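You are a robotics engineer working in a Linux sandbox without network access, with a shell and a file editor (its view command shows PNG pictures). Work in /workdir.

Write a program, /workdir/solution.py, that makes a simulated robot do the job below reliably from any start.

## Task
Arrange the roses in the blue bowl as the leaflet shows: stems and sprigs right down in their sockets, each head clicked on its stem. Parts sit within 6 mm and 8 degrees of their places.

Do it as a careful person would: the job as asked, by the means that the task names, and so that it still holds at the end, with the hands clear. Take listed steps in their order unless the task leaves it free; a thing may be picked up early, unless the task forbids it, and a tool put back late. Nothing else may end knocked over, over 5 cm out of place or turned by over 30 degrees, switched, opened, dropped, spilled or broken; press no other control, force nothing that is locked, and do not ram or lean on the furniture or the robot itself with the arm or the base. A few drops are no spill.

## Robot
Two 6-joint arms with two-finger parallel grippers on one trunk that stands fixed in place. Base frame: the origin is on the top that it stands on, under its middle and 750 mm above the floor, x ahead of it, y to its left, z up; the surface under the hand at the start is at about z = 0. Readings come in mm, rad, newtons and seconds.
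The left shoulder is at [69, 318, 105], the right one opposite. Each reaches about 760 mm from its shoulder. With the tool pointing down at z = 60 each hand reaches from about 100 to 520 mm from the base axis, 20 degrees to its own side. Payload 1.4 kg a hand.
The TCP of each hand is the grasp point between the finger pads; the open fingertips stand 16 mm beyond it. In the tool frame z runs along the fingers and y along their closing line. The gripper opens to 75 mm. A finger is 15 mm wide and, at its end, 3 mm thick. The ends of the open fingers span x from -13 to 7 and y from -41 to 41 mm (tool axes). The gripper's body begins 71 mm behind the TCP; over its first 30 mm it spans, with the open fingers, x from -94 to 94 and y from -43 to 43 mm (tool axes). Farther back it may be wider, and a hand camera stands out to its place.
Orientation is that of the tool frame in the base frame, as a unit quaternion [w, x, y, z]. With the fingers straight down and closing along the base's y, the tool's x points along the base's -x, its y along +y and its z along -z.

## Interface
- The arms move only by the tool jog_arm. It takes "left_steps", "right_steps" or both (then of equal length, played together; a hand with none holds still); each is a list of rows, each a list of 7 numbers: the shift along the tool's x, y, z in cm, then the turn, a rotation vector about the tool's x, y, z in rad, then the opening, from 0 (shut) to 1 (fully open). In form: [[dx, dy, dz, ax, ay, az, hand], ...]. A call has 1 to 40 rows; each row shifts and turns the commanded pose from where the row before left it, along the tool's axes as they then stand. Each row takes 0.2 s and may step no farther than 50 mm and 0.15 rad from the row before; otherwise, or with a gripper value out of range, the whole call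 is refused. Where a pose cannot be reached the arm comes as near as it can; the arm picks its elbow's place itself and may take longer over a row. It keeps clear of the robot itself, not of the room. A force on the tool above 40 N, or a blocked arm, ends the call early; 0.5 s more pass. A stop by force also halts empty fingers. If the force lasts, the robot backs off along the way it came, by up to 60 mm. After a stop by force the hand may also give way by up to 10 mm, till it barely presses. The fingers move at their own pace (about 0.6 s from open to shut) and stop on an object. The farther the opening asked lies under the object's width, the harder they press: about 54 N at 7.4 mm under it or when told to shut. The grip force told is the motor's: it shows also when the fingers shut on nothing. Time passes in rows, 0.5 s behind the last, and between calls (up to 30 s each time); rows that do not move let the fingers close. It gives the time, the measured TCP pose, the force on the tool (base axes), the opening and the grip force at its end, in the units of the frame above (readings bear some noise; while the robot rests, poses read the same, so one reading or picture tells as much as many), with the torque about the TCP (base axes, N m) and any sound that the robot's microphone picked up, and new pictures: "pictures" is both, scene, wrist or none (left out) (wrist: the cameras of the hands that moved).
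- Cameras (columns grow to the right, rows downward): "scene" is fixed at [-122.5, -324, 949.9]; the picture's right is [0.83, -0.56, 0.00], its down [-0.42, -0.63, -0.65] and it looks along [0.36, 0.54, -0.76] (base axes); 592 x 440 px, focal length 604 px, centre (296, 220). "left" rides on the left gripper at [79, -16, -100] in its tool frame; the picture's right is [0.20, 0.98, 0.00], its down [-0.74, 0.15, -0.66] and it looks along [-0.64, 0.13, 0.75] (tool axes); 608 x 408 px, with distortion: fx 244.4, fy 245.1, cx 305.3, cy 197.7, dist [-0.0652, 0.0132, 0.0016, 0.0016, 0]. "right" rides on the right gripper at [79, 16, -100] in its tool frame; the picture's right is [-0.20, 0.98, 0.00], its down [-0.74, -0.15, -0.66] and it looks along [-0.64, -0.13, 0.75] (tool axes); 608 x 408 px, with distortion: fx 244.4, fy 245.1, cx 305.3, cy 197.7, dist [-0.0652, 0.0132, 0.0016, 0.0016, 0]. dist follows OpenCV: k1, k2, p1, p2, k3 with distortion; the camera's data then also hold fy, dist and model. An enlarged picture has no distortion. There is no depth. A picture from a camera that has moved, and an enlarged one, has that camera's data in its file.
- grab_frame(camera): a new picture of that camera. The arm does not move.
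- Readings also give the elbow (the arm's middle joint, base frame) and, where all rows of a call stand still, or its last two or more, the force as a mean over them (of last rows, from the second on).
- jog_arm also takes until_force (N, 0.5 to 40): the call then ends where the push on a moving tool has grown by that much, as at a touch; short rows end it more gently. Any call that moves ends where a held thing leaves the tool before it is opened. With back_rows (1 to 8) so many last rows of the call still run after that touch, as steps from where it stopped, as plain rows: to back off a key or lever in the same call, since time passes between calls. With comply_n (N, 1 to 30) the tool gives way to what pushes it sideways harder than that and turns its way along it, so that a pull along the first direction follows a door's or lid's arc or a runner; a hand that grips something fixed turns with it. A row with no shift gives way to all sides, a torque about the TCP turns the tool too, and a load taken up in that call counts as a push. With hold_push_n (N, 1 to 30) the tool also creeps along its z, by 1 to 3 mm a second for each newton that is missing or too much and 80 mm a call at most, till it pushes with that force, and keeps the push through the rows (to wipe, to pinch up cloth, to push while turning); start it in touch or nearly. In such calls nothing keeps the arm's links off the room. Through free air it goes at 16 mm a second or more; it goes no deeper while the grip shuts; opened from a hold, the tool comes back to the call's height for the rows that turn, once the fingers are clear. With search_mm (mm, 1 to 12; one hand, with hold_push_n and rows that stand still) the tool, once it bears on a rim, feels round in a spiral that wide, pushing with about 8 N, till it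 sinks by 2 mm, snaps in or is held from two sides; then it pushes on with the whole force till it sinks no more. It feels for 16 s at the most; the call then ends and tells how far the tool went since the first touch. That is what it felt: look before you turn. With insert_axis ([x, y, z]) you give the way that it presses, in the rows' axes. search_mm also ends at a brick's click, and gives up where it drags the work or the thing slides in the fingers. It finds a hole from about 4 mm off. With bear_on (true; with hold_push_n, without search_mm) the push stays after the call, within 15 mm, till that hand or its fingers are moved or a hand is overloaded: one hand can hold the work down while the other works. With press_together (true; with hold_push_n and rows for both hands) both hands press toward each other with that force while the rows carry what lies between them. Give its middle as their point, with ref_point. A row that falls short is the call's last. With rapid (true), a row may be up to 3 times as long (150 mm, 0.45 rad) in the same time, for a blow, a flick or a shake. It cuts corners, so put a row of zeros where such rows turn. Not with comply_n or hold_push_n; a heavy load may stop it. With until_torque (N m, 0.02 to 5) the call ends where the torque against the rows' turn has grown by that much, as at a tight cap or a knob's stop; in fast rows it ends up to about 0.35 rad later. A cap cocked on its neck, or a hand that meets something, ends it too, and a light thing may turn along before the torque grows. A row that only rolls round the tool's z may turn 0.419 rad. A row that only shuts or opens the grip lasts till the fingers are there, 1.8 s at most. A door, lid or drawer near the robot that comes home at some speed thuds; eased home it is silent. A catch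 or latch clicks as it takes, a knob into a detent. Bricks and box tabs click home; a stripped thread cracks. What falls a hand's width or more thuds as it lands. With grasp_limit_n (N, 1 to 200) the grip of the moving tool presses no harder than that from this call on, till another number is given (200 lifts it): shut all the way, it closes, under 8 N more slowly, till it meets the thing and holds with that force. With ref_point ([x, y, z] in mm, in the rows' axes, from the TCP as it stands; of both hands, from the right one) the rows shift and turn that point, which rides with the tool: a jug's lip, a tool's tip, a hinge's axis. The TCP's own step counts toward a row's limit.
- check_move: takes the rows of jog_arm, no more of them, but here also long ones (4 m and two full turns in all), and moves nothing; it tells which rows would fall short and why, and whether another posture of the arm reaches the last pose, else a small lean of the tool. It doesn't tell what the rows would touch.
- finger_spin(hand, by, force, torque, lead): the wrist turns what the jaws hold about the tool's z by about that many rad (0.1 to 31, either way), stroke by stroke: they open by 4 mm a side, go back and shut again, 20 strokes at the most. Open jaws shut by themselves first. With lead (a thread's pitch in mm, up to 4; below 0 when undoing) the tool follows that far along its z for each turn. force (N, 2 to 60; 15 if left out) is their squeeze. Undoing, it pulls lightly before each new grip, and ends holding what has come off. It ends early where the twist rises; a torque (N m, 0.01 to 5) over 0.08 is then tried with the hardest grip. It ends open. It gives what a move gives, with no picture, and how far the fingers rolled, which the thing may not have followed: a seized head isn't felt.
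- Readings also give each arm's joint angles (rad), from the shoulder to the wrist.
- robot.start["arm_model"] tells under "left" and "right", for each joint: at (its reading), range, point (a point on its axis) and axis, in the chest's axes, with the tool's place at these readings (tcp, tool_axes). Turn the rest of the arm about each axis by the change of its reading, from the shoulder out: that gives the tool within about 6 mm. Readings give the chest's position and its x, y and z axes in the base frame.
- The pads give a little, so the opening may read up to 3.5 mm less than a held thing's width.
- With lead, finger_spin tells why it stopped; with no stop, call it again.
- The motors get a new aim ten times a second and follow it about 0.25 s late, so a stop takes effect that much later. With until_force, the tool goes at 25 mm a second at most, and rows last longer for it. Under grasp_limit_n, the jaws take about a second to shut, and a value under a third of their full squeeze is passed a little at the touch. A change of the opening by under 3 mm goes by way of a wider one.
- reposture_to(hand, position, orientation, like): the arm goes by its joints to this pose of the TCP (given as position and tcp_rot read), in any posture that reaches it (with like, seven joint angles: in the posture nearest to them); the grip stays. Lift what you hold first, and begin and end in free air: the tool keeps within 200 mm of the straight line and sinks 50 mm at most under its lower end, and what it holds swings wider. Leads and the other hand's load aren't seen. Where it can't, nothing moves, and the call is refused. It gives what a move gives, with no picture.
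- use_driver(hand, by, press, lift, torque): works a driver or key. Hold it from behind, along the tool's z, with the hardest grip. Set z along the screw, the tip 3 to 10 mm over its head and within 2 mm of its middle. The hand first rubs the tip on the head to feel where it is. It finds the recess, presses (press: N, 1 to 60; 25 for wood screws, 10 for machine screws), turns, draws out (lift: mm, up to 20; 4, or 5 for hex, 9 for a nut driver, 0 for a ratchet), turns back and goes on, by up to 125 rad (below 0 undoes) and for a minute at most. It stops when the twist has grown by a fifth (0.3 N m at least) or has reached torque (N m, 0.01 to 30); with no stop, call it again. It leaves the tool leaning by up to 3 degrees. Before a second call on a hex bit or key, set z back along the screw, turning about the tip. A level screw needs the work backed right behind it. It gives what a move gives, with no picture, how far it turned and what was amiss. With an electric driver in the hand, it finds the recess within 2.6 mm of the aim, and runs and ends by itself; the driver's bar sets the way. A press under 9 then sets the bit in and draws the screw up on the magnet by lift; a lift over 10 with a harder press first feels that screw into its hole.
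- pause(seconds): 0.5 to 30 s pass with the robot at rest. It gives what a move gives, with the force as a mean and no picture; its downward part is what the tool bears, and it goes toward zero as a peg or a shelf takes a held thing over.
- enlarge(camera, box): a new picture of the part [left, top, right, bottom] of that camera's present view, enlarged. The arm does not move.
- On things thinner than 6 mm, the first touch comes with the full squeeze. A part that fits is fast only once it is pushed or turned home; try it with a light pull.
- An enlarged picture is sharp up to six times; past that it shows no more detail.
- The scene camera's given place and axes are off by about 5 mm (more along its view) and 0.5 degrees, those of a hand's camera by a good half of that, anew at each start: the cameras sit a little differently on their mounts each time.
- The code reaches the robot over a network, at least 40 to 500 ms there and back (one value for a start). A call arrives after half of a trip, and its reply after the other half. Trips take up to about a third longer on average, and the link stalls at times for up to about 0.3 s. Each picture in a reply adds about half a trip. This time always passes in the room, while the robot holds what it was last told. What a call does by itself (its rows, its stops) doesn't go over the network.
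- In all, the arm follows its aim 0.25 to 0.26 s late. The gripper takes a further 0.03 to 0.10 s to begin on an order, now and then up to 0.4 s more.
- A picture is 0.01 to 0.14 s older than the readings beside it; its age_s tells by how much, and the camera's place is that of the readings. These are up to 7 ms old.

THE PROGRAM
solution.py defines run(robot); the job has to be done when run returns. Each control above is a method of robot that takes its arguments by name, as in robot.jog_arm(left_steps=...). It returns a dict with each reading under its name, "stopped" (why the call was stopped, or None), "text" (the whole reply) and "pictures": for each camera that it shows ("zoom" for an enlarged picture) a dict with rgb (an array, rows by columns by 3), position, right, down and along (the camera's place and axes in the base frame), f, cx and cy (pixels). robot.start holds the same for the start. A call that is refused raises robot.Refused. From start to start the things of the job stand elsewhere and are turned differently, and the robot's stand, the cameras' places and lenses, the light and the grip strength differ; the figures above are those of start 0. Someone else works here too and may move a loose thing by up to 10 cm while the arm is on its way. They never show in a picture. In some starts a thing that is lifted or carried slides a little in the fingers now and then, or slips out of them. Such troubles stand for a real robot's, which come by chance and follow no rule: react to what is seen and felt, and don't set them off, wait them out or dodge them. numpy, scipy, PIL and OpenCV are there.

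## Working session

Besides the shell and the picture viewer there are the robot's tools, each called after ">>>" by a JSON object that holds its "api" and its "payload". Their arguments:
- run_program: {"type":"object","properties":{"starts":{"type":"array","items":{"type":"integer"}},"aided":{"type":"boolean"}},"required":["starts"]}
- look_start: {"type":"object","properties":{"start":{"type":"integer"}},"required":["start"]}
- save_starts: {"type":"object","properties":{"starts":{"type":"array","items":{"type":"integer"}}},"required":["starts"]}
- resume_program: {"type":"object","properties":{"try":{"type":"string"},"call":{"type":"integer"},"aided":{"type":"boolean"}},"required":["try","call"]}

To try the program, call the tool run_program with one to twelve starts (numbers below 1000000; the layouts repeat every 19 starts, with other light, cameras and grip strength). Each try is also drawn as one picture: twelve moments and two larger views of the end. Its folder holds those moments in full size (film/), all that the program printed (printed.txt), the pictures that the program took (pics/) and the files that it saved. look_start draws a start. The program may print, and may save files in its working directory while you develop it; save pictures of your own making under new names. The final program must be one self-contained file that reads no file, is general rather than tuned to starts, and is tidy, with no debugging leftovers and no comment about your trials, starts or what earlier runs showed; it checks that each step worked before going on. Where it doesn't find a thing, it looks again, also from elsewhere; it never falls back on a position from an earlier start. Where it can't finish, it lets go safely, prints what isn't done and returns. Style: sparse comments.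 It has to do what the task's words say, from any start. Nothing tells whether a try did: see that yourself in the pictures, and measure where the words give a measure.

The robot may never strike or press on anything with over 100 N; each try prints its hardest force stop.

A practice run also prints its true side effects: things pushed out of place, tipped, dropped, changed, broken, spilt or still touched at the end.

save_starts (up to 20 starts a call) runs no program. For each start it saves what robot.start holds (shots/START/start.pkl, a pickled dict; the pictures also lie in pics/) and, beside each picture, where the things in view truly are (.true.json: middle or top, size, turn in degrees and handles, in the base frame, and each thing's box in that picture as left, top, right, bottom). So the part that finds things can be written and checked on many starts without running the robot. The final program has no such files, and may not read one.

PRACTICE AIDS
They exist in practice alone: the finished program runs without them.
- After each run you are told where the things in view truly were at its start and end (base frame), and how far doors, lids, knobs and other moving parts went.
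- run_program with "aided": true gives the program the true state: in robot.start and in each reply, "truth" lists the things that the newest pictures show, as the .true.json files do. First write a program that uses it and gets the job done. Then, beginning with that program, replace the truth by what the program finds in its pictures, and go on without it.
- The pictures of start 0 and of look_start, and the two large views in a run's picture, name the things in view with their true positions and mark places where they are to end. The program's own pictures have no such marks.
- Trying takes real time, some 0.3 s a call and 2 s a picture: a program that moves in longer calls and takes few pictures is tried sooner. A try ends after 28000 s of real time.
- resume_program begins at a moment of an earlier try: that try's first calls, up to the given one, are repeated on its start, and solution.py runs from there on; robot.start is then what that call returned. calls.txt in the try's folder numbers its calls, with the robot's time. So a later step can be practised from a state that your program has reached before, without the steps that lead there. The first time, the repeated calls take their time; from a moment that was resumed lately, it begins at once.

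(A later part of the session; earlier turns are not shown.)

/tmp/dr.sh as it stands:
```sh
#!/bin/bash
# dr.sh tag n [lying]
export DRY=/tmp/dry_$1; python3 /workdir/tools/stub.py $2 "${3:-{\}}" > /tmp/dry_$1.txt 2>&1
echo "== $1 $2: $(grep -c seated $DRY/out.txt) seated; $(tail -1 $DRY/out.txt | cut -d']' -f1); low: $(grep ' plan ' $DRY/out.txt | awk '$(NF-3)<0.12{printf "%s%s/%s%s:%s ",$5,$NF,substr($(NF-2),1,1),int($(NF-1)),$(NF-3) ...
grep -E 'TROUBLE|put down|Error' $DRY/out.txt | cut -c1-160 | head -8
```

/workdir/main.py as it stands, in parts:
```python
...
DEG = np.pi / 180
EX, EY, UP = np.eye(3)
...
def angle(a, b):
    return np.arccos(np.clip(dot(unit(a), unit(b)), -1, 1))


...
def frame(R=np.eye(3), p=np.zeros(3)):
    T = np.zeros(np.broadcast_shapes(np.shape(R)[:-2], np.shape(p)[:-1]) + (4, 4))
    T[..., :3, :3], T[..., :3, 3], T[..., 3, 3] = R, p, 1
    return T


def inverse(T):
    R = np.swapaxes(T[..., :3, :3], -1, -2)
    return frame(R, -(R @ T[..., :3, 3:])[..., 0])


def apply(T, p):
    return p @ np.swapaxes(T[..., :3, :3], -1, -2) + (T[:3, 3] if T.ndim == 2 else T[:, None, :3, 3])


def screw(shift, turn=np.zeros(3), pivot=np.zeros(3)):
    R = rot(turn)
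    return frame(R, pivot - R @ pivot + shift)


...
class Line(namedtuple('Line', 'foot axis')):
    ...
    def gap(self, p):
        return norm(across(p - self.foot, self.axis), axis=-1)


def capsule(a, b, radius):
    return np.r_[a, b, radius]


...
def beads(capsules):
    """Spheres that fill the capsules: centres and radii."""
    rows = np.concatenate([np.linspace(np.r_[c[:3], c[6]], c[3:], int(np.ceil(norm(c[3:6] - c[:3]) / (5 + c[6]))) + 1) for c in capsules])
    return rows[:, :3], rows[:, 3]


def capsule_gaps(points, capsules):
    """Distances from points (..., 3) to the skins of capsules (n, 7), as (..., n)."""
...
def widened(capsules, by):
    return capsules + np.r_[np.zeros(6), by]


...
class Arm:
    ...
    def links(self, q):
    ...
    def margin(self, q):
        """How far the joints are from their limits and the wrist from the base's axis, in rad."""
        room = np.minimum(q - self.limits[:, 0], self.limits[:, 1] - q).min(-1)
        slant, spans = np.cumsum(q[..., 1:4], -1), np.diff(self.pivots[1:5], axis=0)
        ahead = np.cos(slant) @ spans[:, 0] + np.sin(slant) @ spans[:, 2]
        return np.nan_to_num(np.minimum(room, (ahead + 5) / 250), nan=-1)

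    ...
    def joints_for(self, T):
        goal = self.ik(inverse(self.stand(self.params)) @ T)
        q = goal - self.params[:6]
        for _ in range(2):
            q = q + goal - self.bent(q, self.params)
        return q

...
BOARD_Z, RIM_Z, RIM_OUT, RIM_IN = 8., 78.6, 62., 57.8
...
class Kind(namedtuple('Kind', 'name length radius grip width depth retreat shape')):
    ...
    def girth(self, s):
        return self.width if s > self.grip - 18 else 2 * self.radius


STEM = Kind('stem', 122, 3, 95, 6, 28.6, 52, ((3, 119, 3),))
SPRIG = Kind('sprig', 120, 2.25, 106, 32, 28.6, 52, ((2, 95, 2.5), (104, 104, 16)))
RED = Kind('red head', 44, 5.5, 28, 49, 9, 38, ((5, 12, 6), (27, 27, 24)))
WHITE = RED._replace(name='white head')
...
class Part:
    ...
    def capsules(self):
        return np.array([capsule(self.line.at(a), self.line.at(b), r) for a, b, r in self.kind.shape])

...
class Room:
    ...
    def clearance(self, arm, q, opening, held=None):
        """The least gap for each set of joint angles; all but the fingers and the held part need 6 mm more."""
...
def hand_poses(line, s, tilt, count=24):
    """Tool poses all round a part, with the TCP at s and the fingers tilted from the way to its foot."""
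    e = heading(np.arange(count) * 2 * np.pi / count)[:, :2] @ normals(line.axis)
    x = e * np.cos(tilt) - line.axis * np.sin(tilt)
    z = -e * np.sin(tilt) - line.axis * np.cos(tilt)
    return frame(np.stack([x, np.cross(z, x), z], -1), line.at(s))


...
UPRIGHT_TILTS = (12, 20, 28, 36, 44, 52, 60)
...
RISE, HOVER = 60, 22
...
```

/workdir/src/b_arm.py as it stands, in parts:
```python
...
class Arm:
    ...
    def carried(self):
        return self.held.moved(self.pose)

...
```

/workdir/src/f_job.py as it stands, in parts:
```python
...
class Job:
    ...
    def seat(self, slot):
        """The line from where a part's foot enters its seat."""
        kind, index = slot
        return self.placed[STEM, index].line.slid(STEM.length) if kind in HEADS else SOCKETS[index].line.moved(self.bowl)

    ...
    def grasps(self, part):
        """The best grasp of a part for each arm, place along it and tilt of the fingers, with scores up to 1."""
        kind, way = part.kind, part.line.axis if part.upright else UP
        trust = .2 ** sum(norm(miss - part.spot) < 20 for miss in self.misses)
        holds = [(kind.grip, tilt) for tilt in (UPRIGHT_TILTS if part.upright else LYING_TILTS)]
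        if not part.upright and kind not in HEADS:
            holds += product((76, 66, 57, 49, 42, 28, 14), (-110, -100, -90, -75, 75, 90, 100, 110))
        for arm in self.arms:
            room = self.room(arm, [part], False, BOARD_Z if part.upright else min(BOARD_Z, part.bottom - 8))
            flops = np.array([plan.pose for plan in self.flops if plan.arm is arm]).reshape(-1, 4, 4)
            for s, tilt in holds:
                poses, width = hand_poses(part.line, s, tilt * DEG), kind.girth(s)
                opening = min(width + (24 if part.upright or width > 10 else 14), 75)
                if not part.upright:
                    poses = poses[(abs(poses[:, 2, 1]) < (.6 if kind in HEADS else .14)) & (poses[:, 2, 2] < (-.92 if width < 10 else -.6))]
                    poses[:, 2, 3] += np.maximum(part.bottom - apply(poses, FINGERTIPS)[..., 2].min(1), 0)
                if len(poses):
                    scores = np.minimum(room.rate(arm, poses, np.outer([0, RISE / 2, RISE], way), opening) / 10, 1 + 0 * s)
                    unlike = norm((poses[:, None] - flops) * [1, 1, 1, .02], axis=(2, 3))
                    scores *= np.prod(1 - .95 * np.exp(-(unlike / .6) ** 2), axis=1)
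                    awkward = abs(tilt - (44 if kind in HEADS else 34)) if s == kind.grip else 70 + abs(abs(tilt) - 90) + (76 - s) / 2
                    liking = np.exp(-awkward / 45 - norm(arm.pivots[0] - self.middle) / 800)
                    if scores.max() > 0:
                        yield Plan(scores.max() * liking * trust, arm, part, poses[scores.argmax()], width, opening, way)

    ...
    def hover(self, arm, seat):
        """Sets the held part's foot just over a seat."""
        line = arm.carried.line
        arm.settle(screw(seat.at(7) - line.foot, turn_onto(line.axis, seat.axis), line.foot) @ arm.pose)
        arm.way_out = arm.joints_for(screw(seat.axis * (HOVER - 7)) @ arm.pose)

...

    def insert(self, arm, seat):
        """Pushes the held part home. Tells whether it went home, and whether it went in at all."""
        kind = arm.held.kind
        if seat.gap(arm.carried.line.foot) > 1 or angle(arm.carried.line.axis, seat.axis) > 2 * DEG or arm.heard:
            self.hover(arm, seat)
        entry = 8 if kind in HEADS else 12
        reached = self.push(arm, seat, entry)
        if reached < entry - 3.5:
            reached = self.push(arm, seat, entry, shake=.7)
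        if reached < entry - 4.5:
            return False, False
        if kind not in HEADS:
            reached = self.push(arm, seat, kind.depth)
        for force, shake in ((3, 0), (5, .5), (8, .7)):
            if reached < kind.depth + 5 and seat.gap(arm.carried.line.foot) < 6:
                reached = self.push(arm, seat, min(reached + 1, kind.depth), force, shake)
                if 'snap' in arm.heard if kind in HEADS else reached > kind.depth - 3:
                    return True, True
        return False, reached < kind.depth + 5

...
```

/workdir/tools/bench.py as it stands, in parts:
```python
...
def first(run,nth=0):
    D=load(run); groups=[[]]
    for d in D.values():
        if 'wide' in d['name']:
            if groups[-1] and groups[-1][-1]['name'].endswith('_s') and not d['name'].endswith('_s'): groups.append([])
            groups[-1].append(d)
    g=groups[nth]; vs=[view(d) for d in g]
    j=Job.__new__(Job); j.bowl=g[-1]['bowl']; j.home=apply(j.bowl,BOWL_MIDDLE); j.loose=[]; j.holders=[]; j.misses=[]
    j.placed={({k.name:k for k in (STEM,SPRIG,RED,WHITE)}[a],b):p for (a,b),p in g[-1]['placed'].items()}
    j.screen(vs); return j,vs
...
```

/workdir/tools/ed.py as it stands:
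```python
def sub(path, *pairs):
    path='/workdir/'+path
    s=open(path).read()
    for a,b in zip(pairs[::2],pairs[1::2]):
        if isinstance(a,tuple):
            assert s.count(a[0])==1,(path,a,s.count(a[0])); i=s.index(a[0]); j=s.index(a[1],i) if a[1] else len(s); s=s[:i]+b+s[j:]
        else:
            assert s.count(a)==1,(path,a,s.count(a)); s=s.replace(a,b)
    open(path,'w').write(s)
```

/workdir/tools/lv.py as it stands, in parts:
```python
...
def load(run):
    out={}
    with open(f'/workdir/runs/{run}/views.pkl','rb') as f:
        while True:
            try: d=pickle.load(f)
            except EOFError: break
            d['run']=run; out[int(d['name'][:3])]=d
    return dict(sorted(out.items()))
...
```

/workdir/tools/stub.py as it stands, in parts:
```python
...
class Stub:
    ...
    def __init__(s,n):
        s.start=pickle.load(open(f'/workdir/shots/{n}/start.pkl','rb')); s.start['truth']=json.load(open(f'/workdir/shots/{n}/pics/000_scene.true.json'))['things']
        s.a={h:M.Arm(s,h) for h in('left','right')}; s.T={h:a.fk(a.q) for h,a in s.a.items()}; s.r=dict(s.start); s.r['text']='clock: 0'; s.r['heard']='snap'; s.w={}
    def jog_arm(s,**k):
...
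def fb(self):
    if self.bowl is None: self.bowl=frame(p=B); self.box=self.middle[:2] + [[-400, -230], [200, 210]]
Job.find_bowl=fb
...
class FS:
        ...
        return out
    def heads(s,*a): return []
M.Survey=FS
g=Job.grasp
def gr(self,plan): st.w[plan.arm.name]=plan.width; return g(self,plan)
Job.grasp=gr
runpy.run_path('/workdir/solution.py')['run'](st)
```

```bash
cd /workdir && cp sol_dev.py solution.py && python3 - <<'E'
import sys; sys.path.insert(0,'tools')
from ed import sub
sub('src/f_job.py', ", 1 + 0 * s)", ", 1)",
 """    def insert(self, arm, seat):
        \"\"\"Pushes the held part home. Tells whether it went home, and whether it went in at all.\"\"\"
        kind = arm.held.kind
        if seat.gap(arm.carried.line.foot) > 1 or angle(arm.carried.line.axis, seat.axis) > 2 * DEG or arm.heard:
            self.hover(arm, seat)
""", """    def insert(self, arm, seat):
        \"\"\"Pushes the held part home. Tells whether it went home, and whether it went in at all.\"\"\"
        kind, line = arm.held.kind, arm.carried.line
        if seat.gap(line.foot) > 1 or angle(line.axis, seat.axis) > 2 * DEG or (line.foot - seat.foot) @ seat.axis < 3:
            self.hover(arm, seat)
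""")
sub('tools/stub.py', "self.bowl=frame(p=B);", "self.bowl=frame(p=B); self.board=self.middle;",
 "    def heads(s,*a): return []\n", """    def heads(s,*a): return []
    def holders(s):
        tall=[B+(-75+52*k,155,0) for k in range(6)]+[B+(180,86,0),B+(110,93,0),B+(105,-80,0)]
        low=[B+(179,-152,0),B+(179,-69,0),B+(13,-152,0),B+(96,-152,0),B+(179,14,0)]
        return np.array([capsule(p,p+25*UP,10) for p in tall]+[capsule(p,p+8*UP,10) for p in low])
""", "s.r['heard']='snap';", "s.r['heard']='snap'; s.r['stopped']=None;",
 "g=Job.grasp", "Arm.bearing=lambda s,q,p,f:q\ng=Job.grasp")
sub('tools/bench.py', "j.home=apply", "j.board=apply")
E
./build.sh; (/tmp/dr.sh a 0 & /tmp/dr.sh b 6; wait)
```

```text
== b 6: 15 seated; [423 605s cpu46; low: white4/r52:0.01  w: 4:-inf 
== a 0: 15 seated; [427 611s cpu50; low:  w: 
```

```bash
cd /workdir && (/tmp/dr.sh a 8 "{7:((149,45,12),(.74,.67,0))}" & /tmp/dr.sh b 12; wait); grep -n "rose stem\|green sprig\|head" -c shots/8/pics/000_scene.true.json; python3 - <<'E'
import json
for n in (8,4):
    T=json.load(open(f'/workdir/shots/{n}/pics/000_scene.true.json'))['things']
    print([(i,t['name'][:9],[round(x) for x in t['centre']]) for i,t in enumerate([t for t in T if t['name'] in ('rose stem','green sprig','red rose head','white rose head')])])
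E
```

```text
== b 12: 15 seated; [473 660s cpu52; low:  w: 
[326 448s cpu38] TROUBLE no red head is within reach
== a 8: 15 seated; [470 647s cpu56; low: sprig6/l52:0.05  w: 
[179 227s cpu21] TROUBLE no stem is within reach
1
[(0, 'rose stem', [242, 361, 69]), (1, 'rose stem', [294, 361, 69]), (2, 'green spr', [508, 289, 16]), (3, 'rose stem', [346, 361, 69]), (4, 'rose stem', [398, 361, 69]), (5, 'green spr', [427, 299, 68]), (6, 'rose stem', [450, 361, 69]), (7, 'rose stem', [502, 361, 69]), (8, 'green spr', [422, 126, 68]), (9, 'red rose ', [251, 88, 30]), (10, 'white ros', [330, 54, 30]), (11, 'red rose ', [496, 54, 30]), (12, 'white ros', [413, 54, 30]), (13, 'red rose ', [496, 137, 30]), (14, 'white ros', [496, 220, 30])]
[(0, 'rose stem', [242, 411, 69]), (1, 'rose stem', [294, 411, 69]), (2, 'green spr', [497, 342, 68]), (3, 'rose stem', [346, 411, 69]), (4, 'rose stem', [398, 411, 69]), (5, 'green spr', [427, 349, 68]), (6, 'rose stem', [450, 411, 69]), (7, 'rose stem', [502, 411, 69]), (8, 'green spr', [422, 176, 68]), (9, 'red rose ', [191, 109, 17]), (10, 'white ros', [330, 104, 30]), (11, 'red rose ', [496, 104, 30]), (12, 'white ros', [413, 104, 30]), (13, 'red rose ', [496, 187, 30]), (14, 'white ros', [496, 270, 30])]
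```

```bash
cd /workdir && (/tmp/dr.sh a 8 "{2:((149,45,10),(.74,.67,0.13))}" & /tmp/dr.sh c 4 "{9:((-140,-160,14),(.6,.6,0.53))}"; wait); grep -n -B6 -A12 "TROUBLE" /tmp/dry_b/out.txt | cut -c1-200
```

```text
== c 4: 15 seated; [433 638s cpu50; low:  w: 
== a 8: 15 seated; [473 673s cpu52; low: sprig6/l60:0.03  w: 
[252 343s cpu29] TROUBLE no sprig is within reach
158-[320 442s cpu38]   sight 0 [(0, 0.0), (50, 0.0)] [(0, 0.0), (50, 0.0)]
159-[321 442s cpu38]   sight 1 [(0, 0.0), (50, 0.0)] [(0, 0.0), (50, 0.0)]
160-[321 442s cpu38] align [ 0.01 -0.    0.  ] slant 0.0 height 7.0 [ 0.   -0.02 -0.01] [-0.69  0.   -0.72] 0.25
161-[322 444s cpu38] push 8 0.00 0.00 reached 8.0 [ 0.02 -0.    0.  ] [-0.1 -0.7 -0.3] 49  snap
162-[323 445s cpu38] push 8.99 3 0 reached 9.0 [ 0.02 -0.    0.  ] [-0.1 -0.7 -0.3] 49  snap snap
163-[326 448s cpu38] seated red head 1
164:[326 448s cpu38] TROUBLE no red head is within reach
165-[332 456s cpu39] route left [23.2  30.08] 11 2
166-[340 465s cpu39] route left [24.55 57.31] 26 2
167-[379 511s cpu41] stock 15 ste [242 361   8]; ste [294 361   8]; spr [497 292   8]; ste [346 361   8]; ste [398 361   8]; spr [427 299   8]; ste [450 361   8]; ste [502 361   8]; spr [422 126   8];
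168-[379 511s cpu42] plan red head [496.  54.   8.] 0.39 right 44.00 2
169-[385 520s cpu42] grip 49
170-[386 522s cpu43] stage 2 right 15.14 3.78
171-[391 531s cpu43]   sight 0 [(0, 0.0), (50, 0.0)] [(0, 0.0), (50, 0.0)]
172-[392 531s cpu43]   sight 1 [(0, 0.0), (50, 0.0)] [(0, 0.0), (50, 0.0)]
173-[392 531s cpu43] align [-0.01 -0.03 -0.01] slant 0.0 height 22.0 [-0.01  0.01  0.06] [-0.69  0.   -0.72] 0.24
174-[394 533s cpu43]   sight 0 [(0, 0.0), (50, 0.0)] [(0, 0.0), (50, 0.0)]
175-[395 533s cpu43]   sight 1 [(0, 0.0), (50, 0.0)] [(0, 0.0), (50, 0.0)]
176-[395 533s cpu43] align [-0.01 -0.03 -0.01] slant 0.0 height 7.0 [-0.01  0.01  0.06] [-0.69  0.   -0.72] 0.24
```

```bash
cd /workdir && ls /tmp/dry_b/*.pkl | tr '\n' ' '; cat > /tmp/q1.py <<'E'
import sys,pickle; sys.path.insert(0,'/workdir')
import harness
from main import *
j=pickle.load(open(sys.argv[1],'rb'))
kind={k.name:k for k in (STEM,SPRIG,RED,WHITE)}[sys.argv[2]]
for part in [p for p in j.loose if p.kind==kind]:
  part.kind=kind
  print(part.line, [a.pivots[0] for a in j.arms], j.box)
  for arm in j.arms:
    room=j.room(arm,[part],False,BOARD_Z)
    for tilt in UPRIGHT_TILTS+(0,70,80):
        poses=hand_poses(part.line,kind.grip,tilt*DEG)
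        out=[]
        for sh in (0,RISE/2,RISE):
            q=arm.joints_for(frame(p=sh*UP)@poses); m=arm.margin(q); c=np.full(len(q),-99.); ok=m>.04
            if ok.any(): c[ok]=room.clearance(arm,q[ok],73)
            out.append('%d/%.0f@%d'%(ok.sum(),c.max(),c.argmax()))
        print(arm.name,tilt,out)
E
python3 /tmp/q1.py /tmp/dry_b/job326.pkl "red head"
```

```text
/tmp/dry_b/job055.pkl /tmp/dry_b/job077.pkl /tmp/dry_b/job101.pkl /tmp/dry_b/job128.pkl /tmp/dry_b/job156.pkl /tmp/dry_b/job180.pkl /tmp/dry_b/job204.pkl /tmp/dry_b/job232.pkl /tmp/dry_b/job256.pkl /tmp/dry_b/job280.pkl /tmp/dry_b/job303.pkl /tmp/dry_b/job326.pkl /tmp/dry_b/job379.pkl /tmp/dry_b/job400.pkl /tmp/dry_b/job423.pkl /tmp/dry_b/job448.pkl /tmp/dry_b/views.pkl Line(foot=array([182., 232.,   0.]), axis=array([0., 0., 1.])) [array([ 60. , 300. ,  64.2]), array([  60. , -300. ,   64.2])] [[ 62. -66.]
 [542. 421.]]
left 12 ['15/-8@1', '15/12@22', '15/4@21']
left 20 ['15/-4@8', '15/5@11', '15/-0@21']
left 28 ['13/4@9', '13/6@10', '13/-2@6']
left 36 ['11/3@9', '11/-3@7', '11/1@7']
left 44 ['10/3@9', '10/1@1', '10/7@7']
left 52 ['8/-1@0', '8/-1@0', '9/1@0']
left 60 ['5/-19@7', '5/-19@7', '5/-8@7']
left 0 ['17/4@23', '17/13@23', '17/12@21']
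left 70 ['0/-99@0', '0/-99@0', '0/-99@0']
left 80 ['0/-99@0', '0/-99@0', '0/-99@0']
right 12 ['0/-99@0', '0/-99@0', '0/-99@0']
right 20 ['0/-99@0', '0/-99@0', '0/-99@0']
right 28 ['7/4@9', '6/6@11', '4/-3@12']
right 36 ['9/4@10', '8/8@12', '7/-2@12']
right 44 ['9/5@10', '9/5@12', '8/-5@12']
right 52 ['9/-2@9', '9/0@12', '9/2@9']
right 60 ['10/-21@8', '9/4@9', '9/5@9']
right 0 ['0/-99@0', '0/-99@0', '0/-99@0']
right 70 ['10/-44@16', '9/-14@8', '9/13@10']
right 80 ['10/-66@16', '10/-36@16', '9/-6@9']
```

```bash
cd /workdir && cat > /tmp/why.py <<'E'
import sys,pickle; sys.path.insert(0,'/workdir')
import harness
from main import *
def why(room,arm,q,opening,held=None):
    q=q[None]
    frames, read, shape = arm.frames(q), arm.links(q), arm.shape(opening)
    out=[]
    names=['fing','hand','joint','fore']
    for k,(link,caps) in enumerate(shape[:4]):
        centres,radii=beads(caps); P=apply(frames[link],centres)[0]; spare=6*(k>0)
        g=capsule_gaps(P,room.capsules)-radii[:,None]-spare; i,c=np.unravel_index(g.argmin(),g.shape); out.append((g.min(),names[k],'caps',room.capsules[c].round()))
        x,y,z=P.T; (_, right), (far, left) = room.box
        out.append(((z-room.floor-radii-spare).min(),names[k],'floor'))
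        out.append(((np.maximum(np.minimum(y - right, left - y), z - 110)-radii-spare).min(),names[k],'beside'))
        out.append(((far+.42*z-x-radii-spare).min(),names[k],'behind'))
        guard = np.r_[room.guard, widened(shape[5][1], 6)]
        g=capsule_gaps(apply(read[link],centres)[0],guard)-radii[:,None]-spare; i,c=np.unravel_index(g.argmin(),g.shape); out.append((g.min(),names[k],'guard',guard[c].round()))
        if link==5: out.append(((capsule_gaps(apply(inverse(read[1]) @ read[5], centres), shape[4][1])[..., 0]-radii-spare).min(),names[k],'upper'))
    out.sort(key=lambda t:t[0]); return ['%.0f %s %s %s'%(o[0],o[1],o[2],o[3] if len(o)>3 else '') for o in out[:2]]
if __name__=='__main__':
  j=pickle.load(open(sys.argv[1],'rb'))
  part=[p for p in j.loose if p.kind.name==sys.argv[2]][0]
  for arm in j.arms:
    room=j.room(arm,[part],False,BOARD_Z)
    for tilt in (20,36,44,52):
        poses=hand_poses(part.line,part.kind.grip,tilt*DEG)
        for k in range(24):
            qs=[arm.joints_for(screw(sh*UP)@poses[k]) for sh in (0,30,60)]
            if min(arm.margin(q) for q in qs)>.04 and min(room.clearance(arm,q[None],73)[0] for q in qs)>-18:
                print(arm.name,tilt,k,poses[k,:3,2],*[why(room,arm,q,73)[0] for q in qs],sep=' | ')
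E
python3 /tmp/why.py /tmp/dry_b/job326.pkl "red head"
```

```text
left | 20 | 0 | [-0.   -0.34 -0.94] | -8 joint caps [297. 240. 206. 297. 240. 206.  24.] | 1 joint caps [297. 240. 206. 297. 240. 206.  24.] | -11 fing caps [288. 206.  72. 230. 206. 172.   3.]
left | 20 | 1 | [ 0.09 -0.33 -0.94] | -4 hand guard [ 60. 300.  64.  60. 300. 108.  64.] | -8 fing caps [288. 206.  72. 230. 206. 172.   3.] | -8 fing caps [288. 206.  72. 230. 206. 172.   3.]
left | 20 | 7 | [ 0.33  0.09 -0.94] | -4 fing caps [288. 206.  72. 230. 206. 172.   3.] | -12 hand caps [288. 206.  72. 230. 206. 172.   3.] | -8 hand caps [288. 206.  72. 230. 206. 172.   3.]
left | 20 | 8 | [ 0.3   0.17 -0.94] | -4 fing caps [288. 206.  72. 230. 206. 172.   3.] | -11 fing caps [288. 206.  72. 230. 206. 172.   3.] | -14 fing caps [288. 206.  72. 230. 206. 172.   3.]
left | 20 | 9 | [ 0.24  0.24 -0.94] | -4 joint caps [288. 206.  72. 230. 206. 172.   3.] | 0 fing caps [288. 206.  72. 230. 206. 172.   3.] | -8 fing caps [288. 206.  72. 230. 206. 172.   3.]
left | 20 | 10 | [ 0.17  0.3  -0.94] | -8 joint caps [288. 206.  72. 230. 206. 172.   3.] | 3 fing caps [276. 278. 159. 276. 278. 159.  16.] | -3 fing caps [288. 206.  72. 230. 206. 172.   3.]
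left | 20 | 11 | [ 0.09  0.33 -0.94] | -13 joint caps [288. 206.  72. 230. 206. 172.   3.] | 5 fing caps [276. 278. 159. 276. 278. 159.  16.] | -1 fing caps [288. 206.  72. 230. 206. 172.   3.]
left | 20 | 21 | [-0.24 -0.24 -0.94] | -14 joint caps [288. 206.  72. 230. 206. 172.   3.] | -14 joint caps [297. 240. 206. 297. 240. 206.  24.] | -0 fing caps [288. 206.  72. 230. 206. 172.   3.]
left | 20 | 22 | [-0.17 -0.3  -0.94] | -14 joint caps [297. 240. 206. 297. 240. 206.  24.] | -11 joint caps [297. 240. 206. 297. 240. 206.  24.] | -1 fing caps [288. 206.  72. 230. 206. 172.   3.]
left | 20 | 23 | [-0.09 -0.33 -0.94] | -12 joint caps [297. 240. 206. 297. 240. 206.  24.] | -6 joint caps [297. 240. 206. 297. 240. 206.  24.] | -5 fing caps [288. 206.  72. 230. 206. 172.   3.]
left | 36 | 0 | [-0.   -0.59 -0.81] | -14 joint caps [276. 278. 159. 276. 278. 159.  16.] | -6 fing caps [288. 206.  72. 230. 206. 172.   3.] | -12 fing caps [288. 206.  72. 230. 206. 172.   3.]
left | 36 | 1 | [ 0.15 -0.57 -0.81] | -1 fing caps [288. 206.  72. 230. 206. 172.   3.] | -12 fing caps [288. 206.  72. 230. 206. 172.   3.] | -1 fing caps [288. 206.  72. 230. 206. 172.   3.]
left | 36 | 7 | [ 0.57  0.15 -0.81] | -9 hand guard [ 42. 215.  42.  42. 385.  42.  31.] | -3 hand caps [288. 206.  72. 230. 206. 172.   3.] | 1 fing caps [288. 206.  72. 230. 206. 172.   3.]
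left | 36 | 8 | [ 0.51  0.29 -0.81] | 0 fing caps [288. 206.  72. 230. 206. 172.   3.] | -15 fing caps [288. 206.  72. 230. 206. 172.   3.] | -9 fing caps [288. 206.  72. 230. 206. 172.   3.]
left | 36 | 9 | [ 0.42  0.42 -0.81] | 3 fing caps [288. 206.  72. 230. 206. 172.   3.] | -5 fing caps [288. 206.  72. 230. 206. 172.   3.] | -9 fing caps [288. 206.  72. 230. 206. 172.   3.]
left | 44 | 0 | [-0.   -0.69 -0.72] | -2 joint caps [276. 278. 159. 276. 278. 159.  16.] | -11 fing caps [288. 206.  72. 230. 206. 172.   3.] | -0 fing caps [288. 206.  72. 230. 206. 172.   3.]
left | 44 | 1 | [ 0.18 -0.67 -0.72] | -3 hand guard [ 78. 215.  42.  78. 385.  42.  31.] | 1 fing caps [288. 206.  72. 230. 206. 172.   3.] | 3 hand guard [ 60. 300.  64.  60. 300. 108.  64.]
left | 44 | 7 | [ 0.67  0.18 -0.72] | -18 hand guard [ 42. 215.  42.  42. 385.  42.  31.] | -2 hand guard [ 42. 215.  42.  42. 385.  42.  31.] | 7 fing guard [ 60. 300.  64.  60. 300. 108.  64.]
left | 44 | 8 | [ 0.6   0.35 -0.72] | 1 fing guard [ 60. 300.  64.  60. 300. 108.  64.] | -4 fing caps [288. 206.  72. 230. 206. 172.   3.] | 1 fing caps [288. 206.  72. 230. 206. 172.   3.]
left | 44 | 9 | [ 0.49  0.49 -0.72] | 3 fing caps [288. 206.  72. 230. 206. 172.   3.] | -10 fing caps [288. 206.  72. 230. 206. 172.   3.] | -10 fing caps [288. 206.  72. 230. 206. 172.   3.]
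left | 52 | 0 | [-0.   -0.79 -0.62] | -1 fing guard [ 60. 300.  64.  60. 300. 108.  64.] | -1 fing guard [ 60. 300.  64.  60. 300. 108.  64.] | 1 fing guard [ 60. 300.  64.  60. 300. 108.  64.]
left | 52 | 1 | [ 0.2  -0.76 -0.62] | -3 hand guard [ 78. 215.  42.  78. 385.  42.  31.] | -3 fing guard [ 60. 300.  64.  60. 300. 108.  64.] | 0 fing guard [ 60. 300.  64.  60. 300. 108.  64.]
left | 52 | 7 | [ 0.76  0.2  -0.62] | -18 hand guard [ 42. 215.  42.  42. 385.  42.  31.] | -14 hand guard [ 42. 215.  42.  42. 385.  42.  31.] | 0 fing guard [ 60. 300.  64.  60. 300. 108.  64.]
left | 52 | 8 | [ 0.68  0.39 -0.62] | -2 fing guard [ 60. 300.  64.  60. 300. 108.  64.] | -2 fing guard [ 60. 300.  64.  60. 300. 108.  64.] | 1 fing guard [ 60. 300.  64.  60. 300. 108.  64.]
right | 36 | 8 | [ 0.51  0.29 -0.81] | -12 hand caps [ 78. 215.  42.  78. 385.  42.  33.] | -15 fing caps [288. 206.  72. 230. 206. 172.   3.] | -9 fing caps [288. 206.  72. 230. 206. 172.   3.]
right | 36 | 9 | [ 0.42  0.42 -0.81] | 3 fing caps [288. 206.  72. 230. 206. 172.   3.] | -5 fing caps [288. 206.  72. 230. 206. 172.   3.] | -9 fing caps [288. 206.  72. 230. 206. 172.   3.]
right | 36 | 10 | [ 0.29  0.51 -0.81] | 4 fing floor  | 3 fing caps [288. 206.  72. 230. 206. 172.   3.] | -7 fing caps [288. 206.  72. 230. 206. 172.   3.]
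right | 36 | 11 | [ 0.15  0.57 -0.81] | 4 fing floor  | 8 fing caps [288. 206.  72. 230. 206. 172.   3.] | -4 fing caps [288. 206.  72. 230. 206. 172.   3.]
right | 36 | 12 | [ 0.    0.59 -0.81] | 0 fing caps [ 60. 300.  64.  60. 300. 108.  66.] | 8 hand caps [288. 206.  72. 230. 206. 172.   3.] | -2 fing caps [288. 206.  72. 230. 206. 172.   3.]
right | 36 | 13 | [-0.15  0.57 -0.81] | -0 joint caps [288. 206.  72. 230. 206. 172.   3.] | 1 hand caps [288. 206.  72. 230. 206. 172.   3.] | -7 hand caps [288. 206.  72. 230. 206. 172.   3.]
right | 36 | 14 | [-0.29  0.51 -0.81] | -11 hand caps [288. 206.  72. 230. 206. 172.   3.] | -5 hand caps [288. 206.  72. 230. 206. 172.   3.] | -11 hand caps [288. 206.  72. 230. 206. 172.   3.]
right | 44 | 9 | [ 0.49  0.49 -0.72] | 3 fing caps [288. 206.  72. 230. 206. 172.   3.] | -10 fing caps [288. 206.  72. 230. 206. 172.   3.] | -10 fing caps [288. 206.  72. 230. 206. 172.   3.]
right | 44 | 10 | [ 0.35  0.6  -0.72] | 5 fing floor  | -2 fing caps [288. 206.  72. 230. 206. 172.   3.] | -10 fing caps [288. 206.  72. 230. 206. 172.   3.]
right | 44 | 11 | [ 0.18  0.67 -0.72] | 5 fing floor  | 4 fing caps [288. 206.  72. 230. 206. 172.   3.] | -7 fing caps [288. 206.  72. 230. 206. 172.   3.]
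right | 44 | 12 | [ 0.    0.69 -0.72] | 5 fing floor  | 5 hand caps [288. 206.  72. 230. 206. 172.   3.] | -5 fing caps [288. 206.  72. 230. 206. 172.   3.]
right | 44 | 13 | [-0.18  0.67 -0.72] | -1 joint caps [288. 206.  72. 230. 206. 172.   3.] | 0 hand caps [288. 206.  72. 230. 206. 172.   3.] | -9 hand caps [288. 206.  72. 230. 206. 172.   3.]
right | 44 | 14 | [-0.35  0.6  -0.72] | -13 joint caps [288. 206.  72. 230. 206. 172.   3.] | -10 hand caps [288. 206.  72. 230. 206. 172.   3.] | -14 hand caps [288. 206.  72. 230. 206. 172.   3.]
right | 52 | 8 | [ 0.68  0.39 -0.62] | -18 hand caps [ 42. 215.  42.  42. 385.  42.  33.] | -15 hand caps [ 42. 215.  42.  42. 385.  42.  33.] | -3 joint caps [ 67. 319. 105.  67. 319. 369.  50.]
right | 52 | 9 | [ 0.56  0.56 -0.62] | -2 hand floor  | -4 fing caps [288. 206.  72. 230. 206. 172.   3.] | 2 fing caps [288. 206.  72. 230. 206. 172.   3.]
right | 52 | 10 | [ 0.39  0.68 -0.62] | -2 hand floor  | -7 fing caps [288. 206.  72. 230. 206. 172.   3.] | -9 fing caps [288. 206.  72. 230. 206. 172.   3.]
right | 52 | 11 | [ 0.2   0.76 -0.62] | -2 hand floor  | -1 fing caps [288. 206.  72. 230. 206. 172.   3.] | -12 fing caps [288. 206.  72. 230. 206. 172.   3.]
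right | 52 | 12 | [ 0.    0.79 -0.62] | -2 hand floor  | 0 hand caps [288. 206.  72. 230. 206. 172.   3.] | -9 fing caps [288. 206.  72. 230. 206. 172.   3.]
right | 52 | 13 | [-0.2   0.76 -0.62] | -2 hand floor  | -1 hand caps [288. 206.  72. 230. 206. 172.   3.] | -10 hand caps [288. 206.  72. 230. 206. 172.   3.]
right | 52 | 14 | [-0.39  0.68 -0.62] | -12 hand caps [276. 134. 159. 276. 134. 159.  16.] | -7 hand caps [288. 206.  72. 230. 206. 172.   3.] | -17 hand caps [288. 206.  72. 230. 206. 172.   3.]
```

```bash
cd /workdir && grep -E "plan|TROUBLE" /tmp/dry_a/out.txt | cut -c1-150 | sed -n 5,12p; cat > /tmp/q2.py <<'E'
import sys,pickle; sys.path.insert(0,'/workdir'); sys.path.insert(0,'/tmp')
from why import *
j=pickle.load(open(sys.argv[1],'rb'))
part=[p for p in j.loose if p.kind.name==sys.argv[2] and not p.upright][0]; kind=part.kind
print(part.line,part.bottom,j.box)
for arm in j.arms:
    room=j.room(arm,[part],False,min(BOARD_Z, part.bottom - 8))
    for s,tilt in [(kind.grip,t) for t in LYING_TILTS]+list(product((76,57,42,28,14),(-110,-90,-75,75,90,110))):
        poses, width = hand_poses(part.line, s, tilt * DEG), kind.girth(s)
        opening = min(width + (24 if width > 10 else 14), 75)
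        poses = poses[(abs(poses[:, 2, 1]) < .14) & (poses[:, 2, 2] < (-.92 if width < 10 else -.6))]
        poses[:, 2, 3] += np.maximum(part.bottom - apply(poses, FINGERTIPS)[..., 2].min(1), 0)
        for P in poses:
            qs=[arm.joints_for(screw(sh*UP)@P) for sh in (0,30,60)]
            if min(arm.margin(q) for q in qs)>.04: print(arm.name,s,tilt,*[why(room,arm,q,opening)[0] for q in qs[::2]],sep=' | ')
E
python3 /tmp/q2.py /tmp/dry_a/job252.pkl sprig
```

```text
[156 193s cpu19] plan stem [450. 361.   8.] 0.68 left 36.00 3
[180 229s cpu20] plan stem [502. 361.   8.] 0.68 left 36.00 4
[204 266s cpu23] plan sprig [422. 126.   8.] 0.59 left 28.00 8
[230 314s cpu28] plan sprig [427. 299.   8.] 0.62 left 28.00 7
[252 343s cpu29] TROUBLE no sprig is within reach
[302 385s cpu32] plan sprig [422. 126.   8.] 0.03 left 60.00 6
[327 427s cpu35] plan red head [496. 137.   8.] 0.58 left 44.00 0
[350 463s cpu38] plan red head [251.  88.   8.] 0.49 right 44.00 2
Line(foot=array([466., 251.,  10.]), axis=array([0.74, 0.67, 0.13])) 7.430316321171098 [[ 97. -66.]
 [542. 421.]]
left | 106 | 105 | -40 fing behind  | -15 fing behind 
left | 76 | 90 | -28 fing behind  | -3 fing behind 
left | 57 | 90 | -14 fing behind  | 11 fing behind 
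left | 42 | 90 | -10 fing caps [497. 292.   0. 497. 292.  25.  10.] | 22 fing behind 
left | 28 | 90 | -9 fing caps [497. 292.   0. 497. 292.  25.  10.] | 26 fing caps [496. 220.  35. 496. 220.  35.  24.]
left | 14 | 90 | -3 fing caps [496. 220.  35. 496. 220.  35.  24.] | 21 fing caps [496. 220.  35. 496. 220.  35.  24.]
```

```bash
cd /workdir && ls runs/013_start46/v | head -40 | tr '\n' ' '; python3 tools/lv.py 2 1.3 runs/013_start46 8 10 20 22 2>&1 | tail -1
```

```text
000__s.png 001_bowl_s.png 002_bowl_s.png 003_cal_l.png 004_wide_l.png 005_cal_l.png 006_wide_l.png 007_cal_l.png 008_wide_l.png 009_cal_l.png 010_wide_l.png 011_cal_l.png 012_wide_l.png 013_cal_r.png 014_wide_r.png 015_cal_r.png 016_wide_r.png 017_cal_r.png 018_wide_r.png 019_cal_r.png 020_wide_r.png 021_wide_r.png 022_cal_r.png 023_wide_r.png 024_wide_s.png 025_wide_s.png 026_pre_l.png 027_aim_r.png 028_aim_s.png 029_aim_r.png 030_aim_l.png 031_aim_r.png 032_aim_s.png 033_done_l.png 034_done_r.png 035_pre_l.png 036_aim_r.png 037_aim_s.png 038_aim_l.png 039_aim_r.png FileNotFoundError: [Errno 2] No such file or directory: '/workdir/runs/runs/013_start46/views.pkl'
```

View /tmp/a.png

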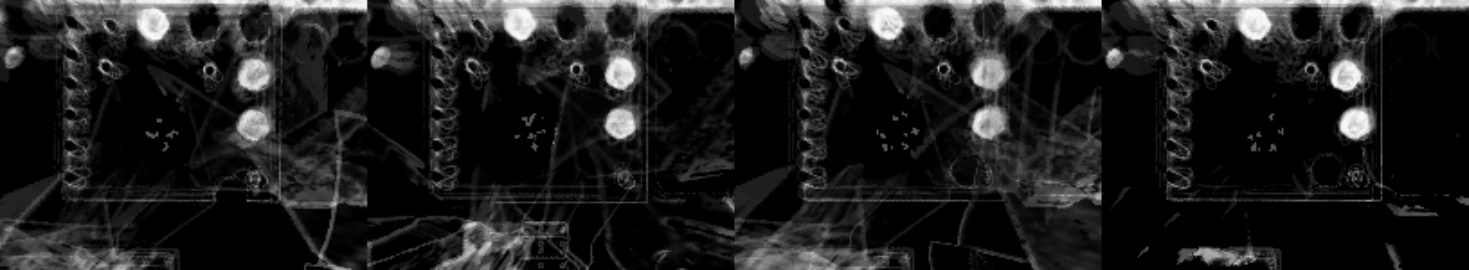

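```bash
cd /workdir && python3 tools/lv.py 2 1.3 013_start46 8 10 12 24 2>&1 | tail -1
```

```text
(no output)
```

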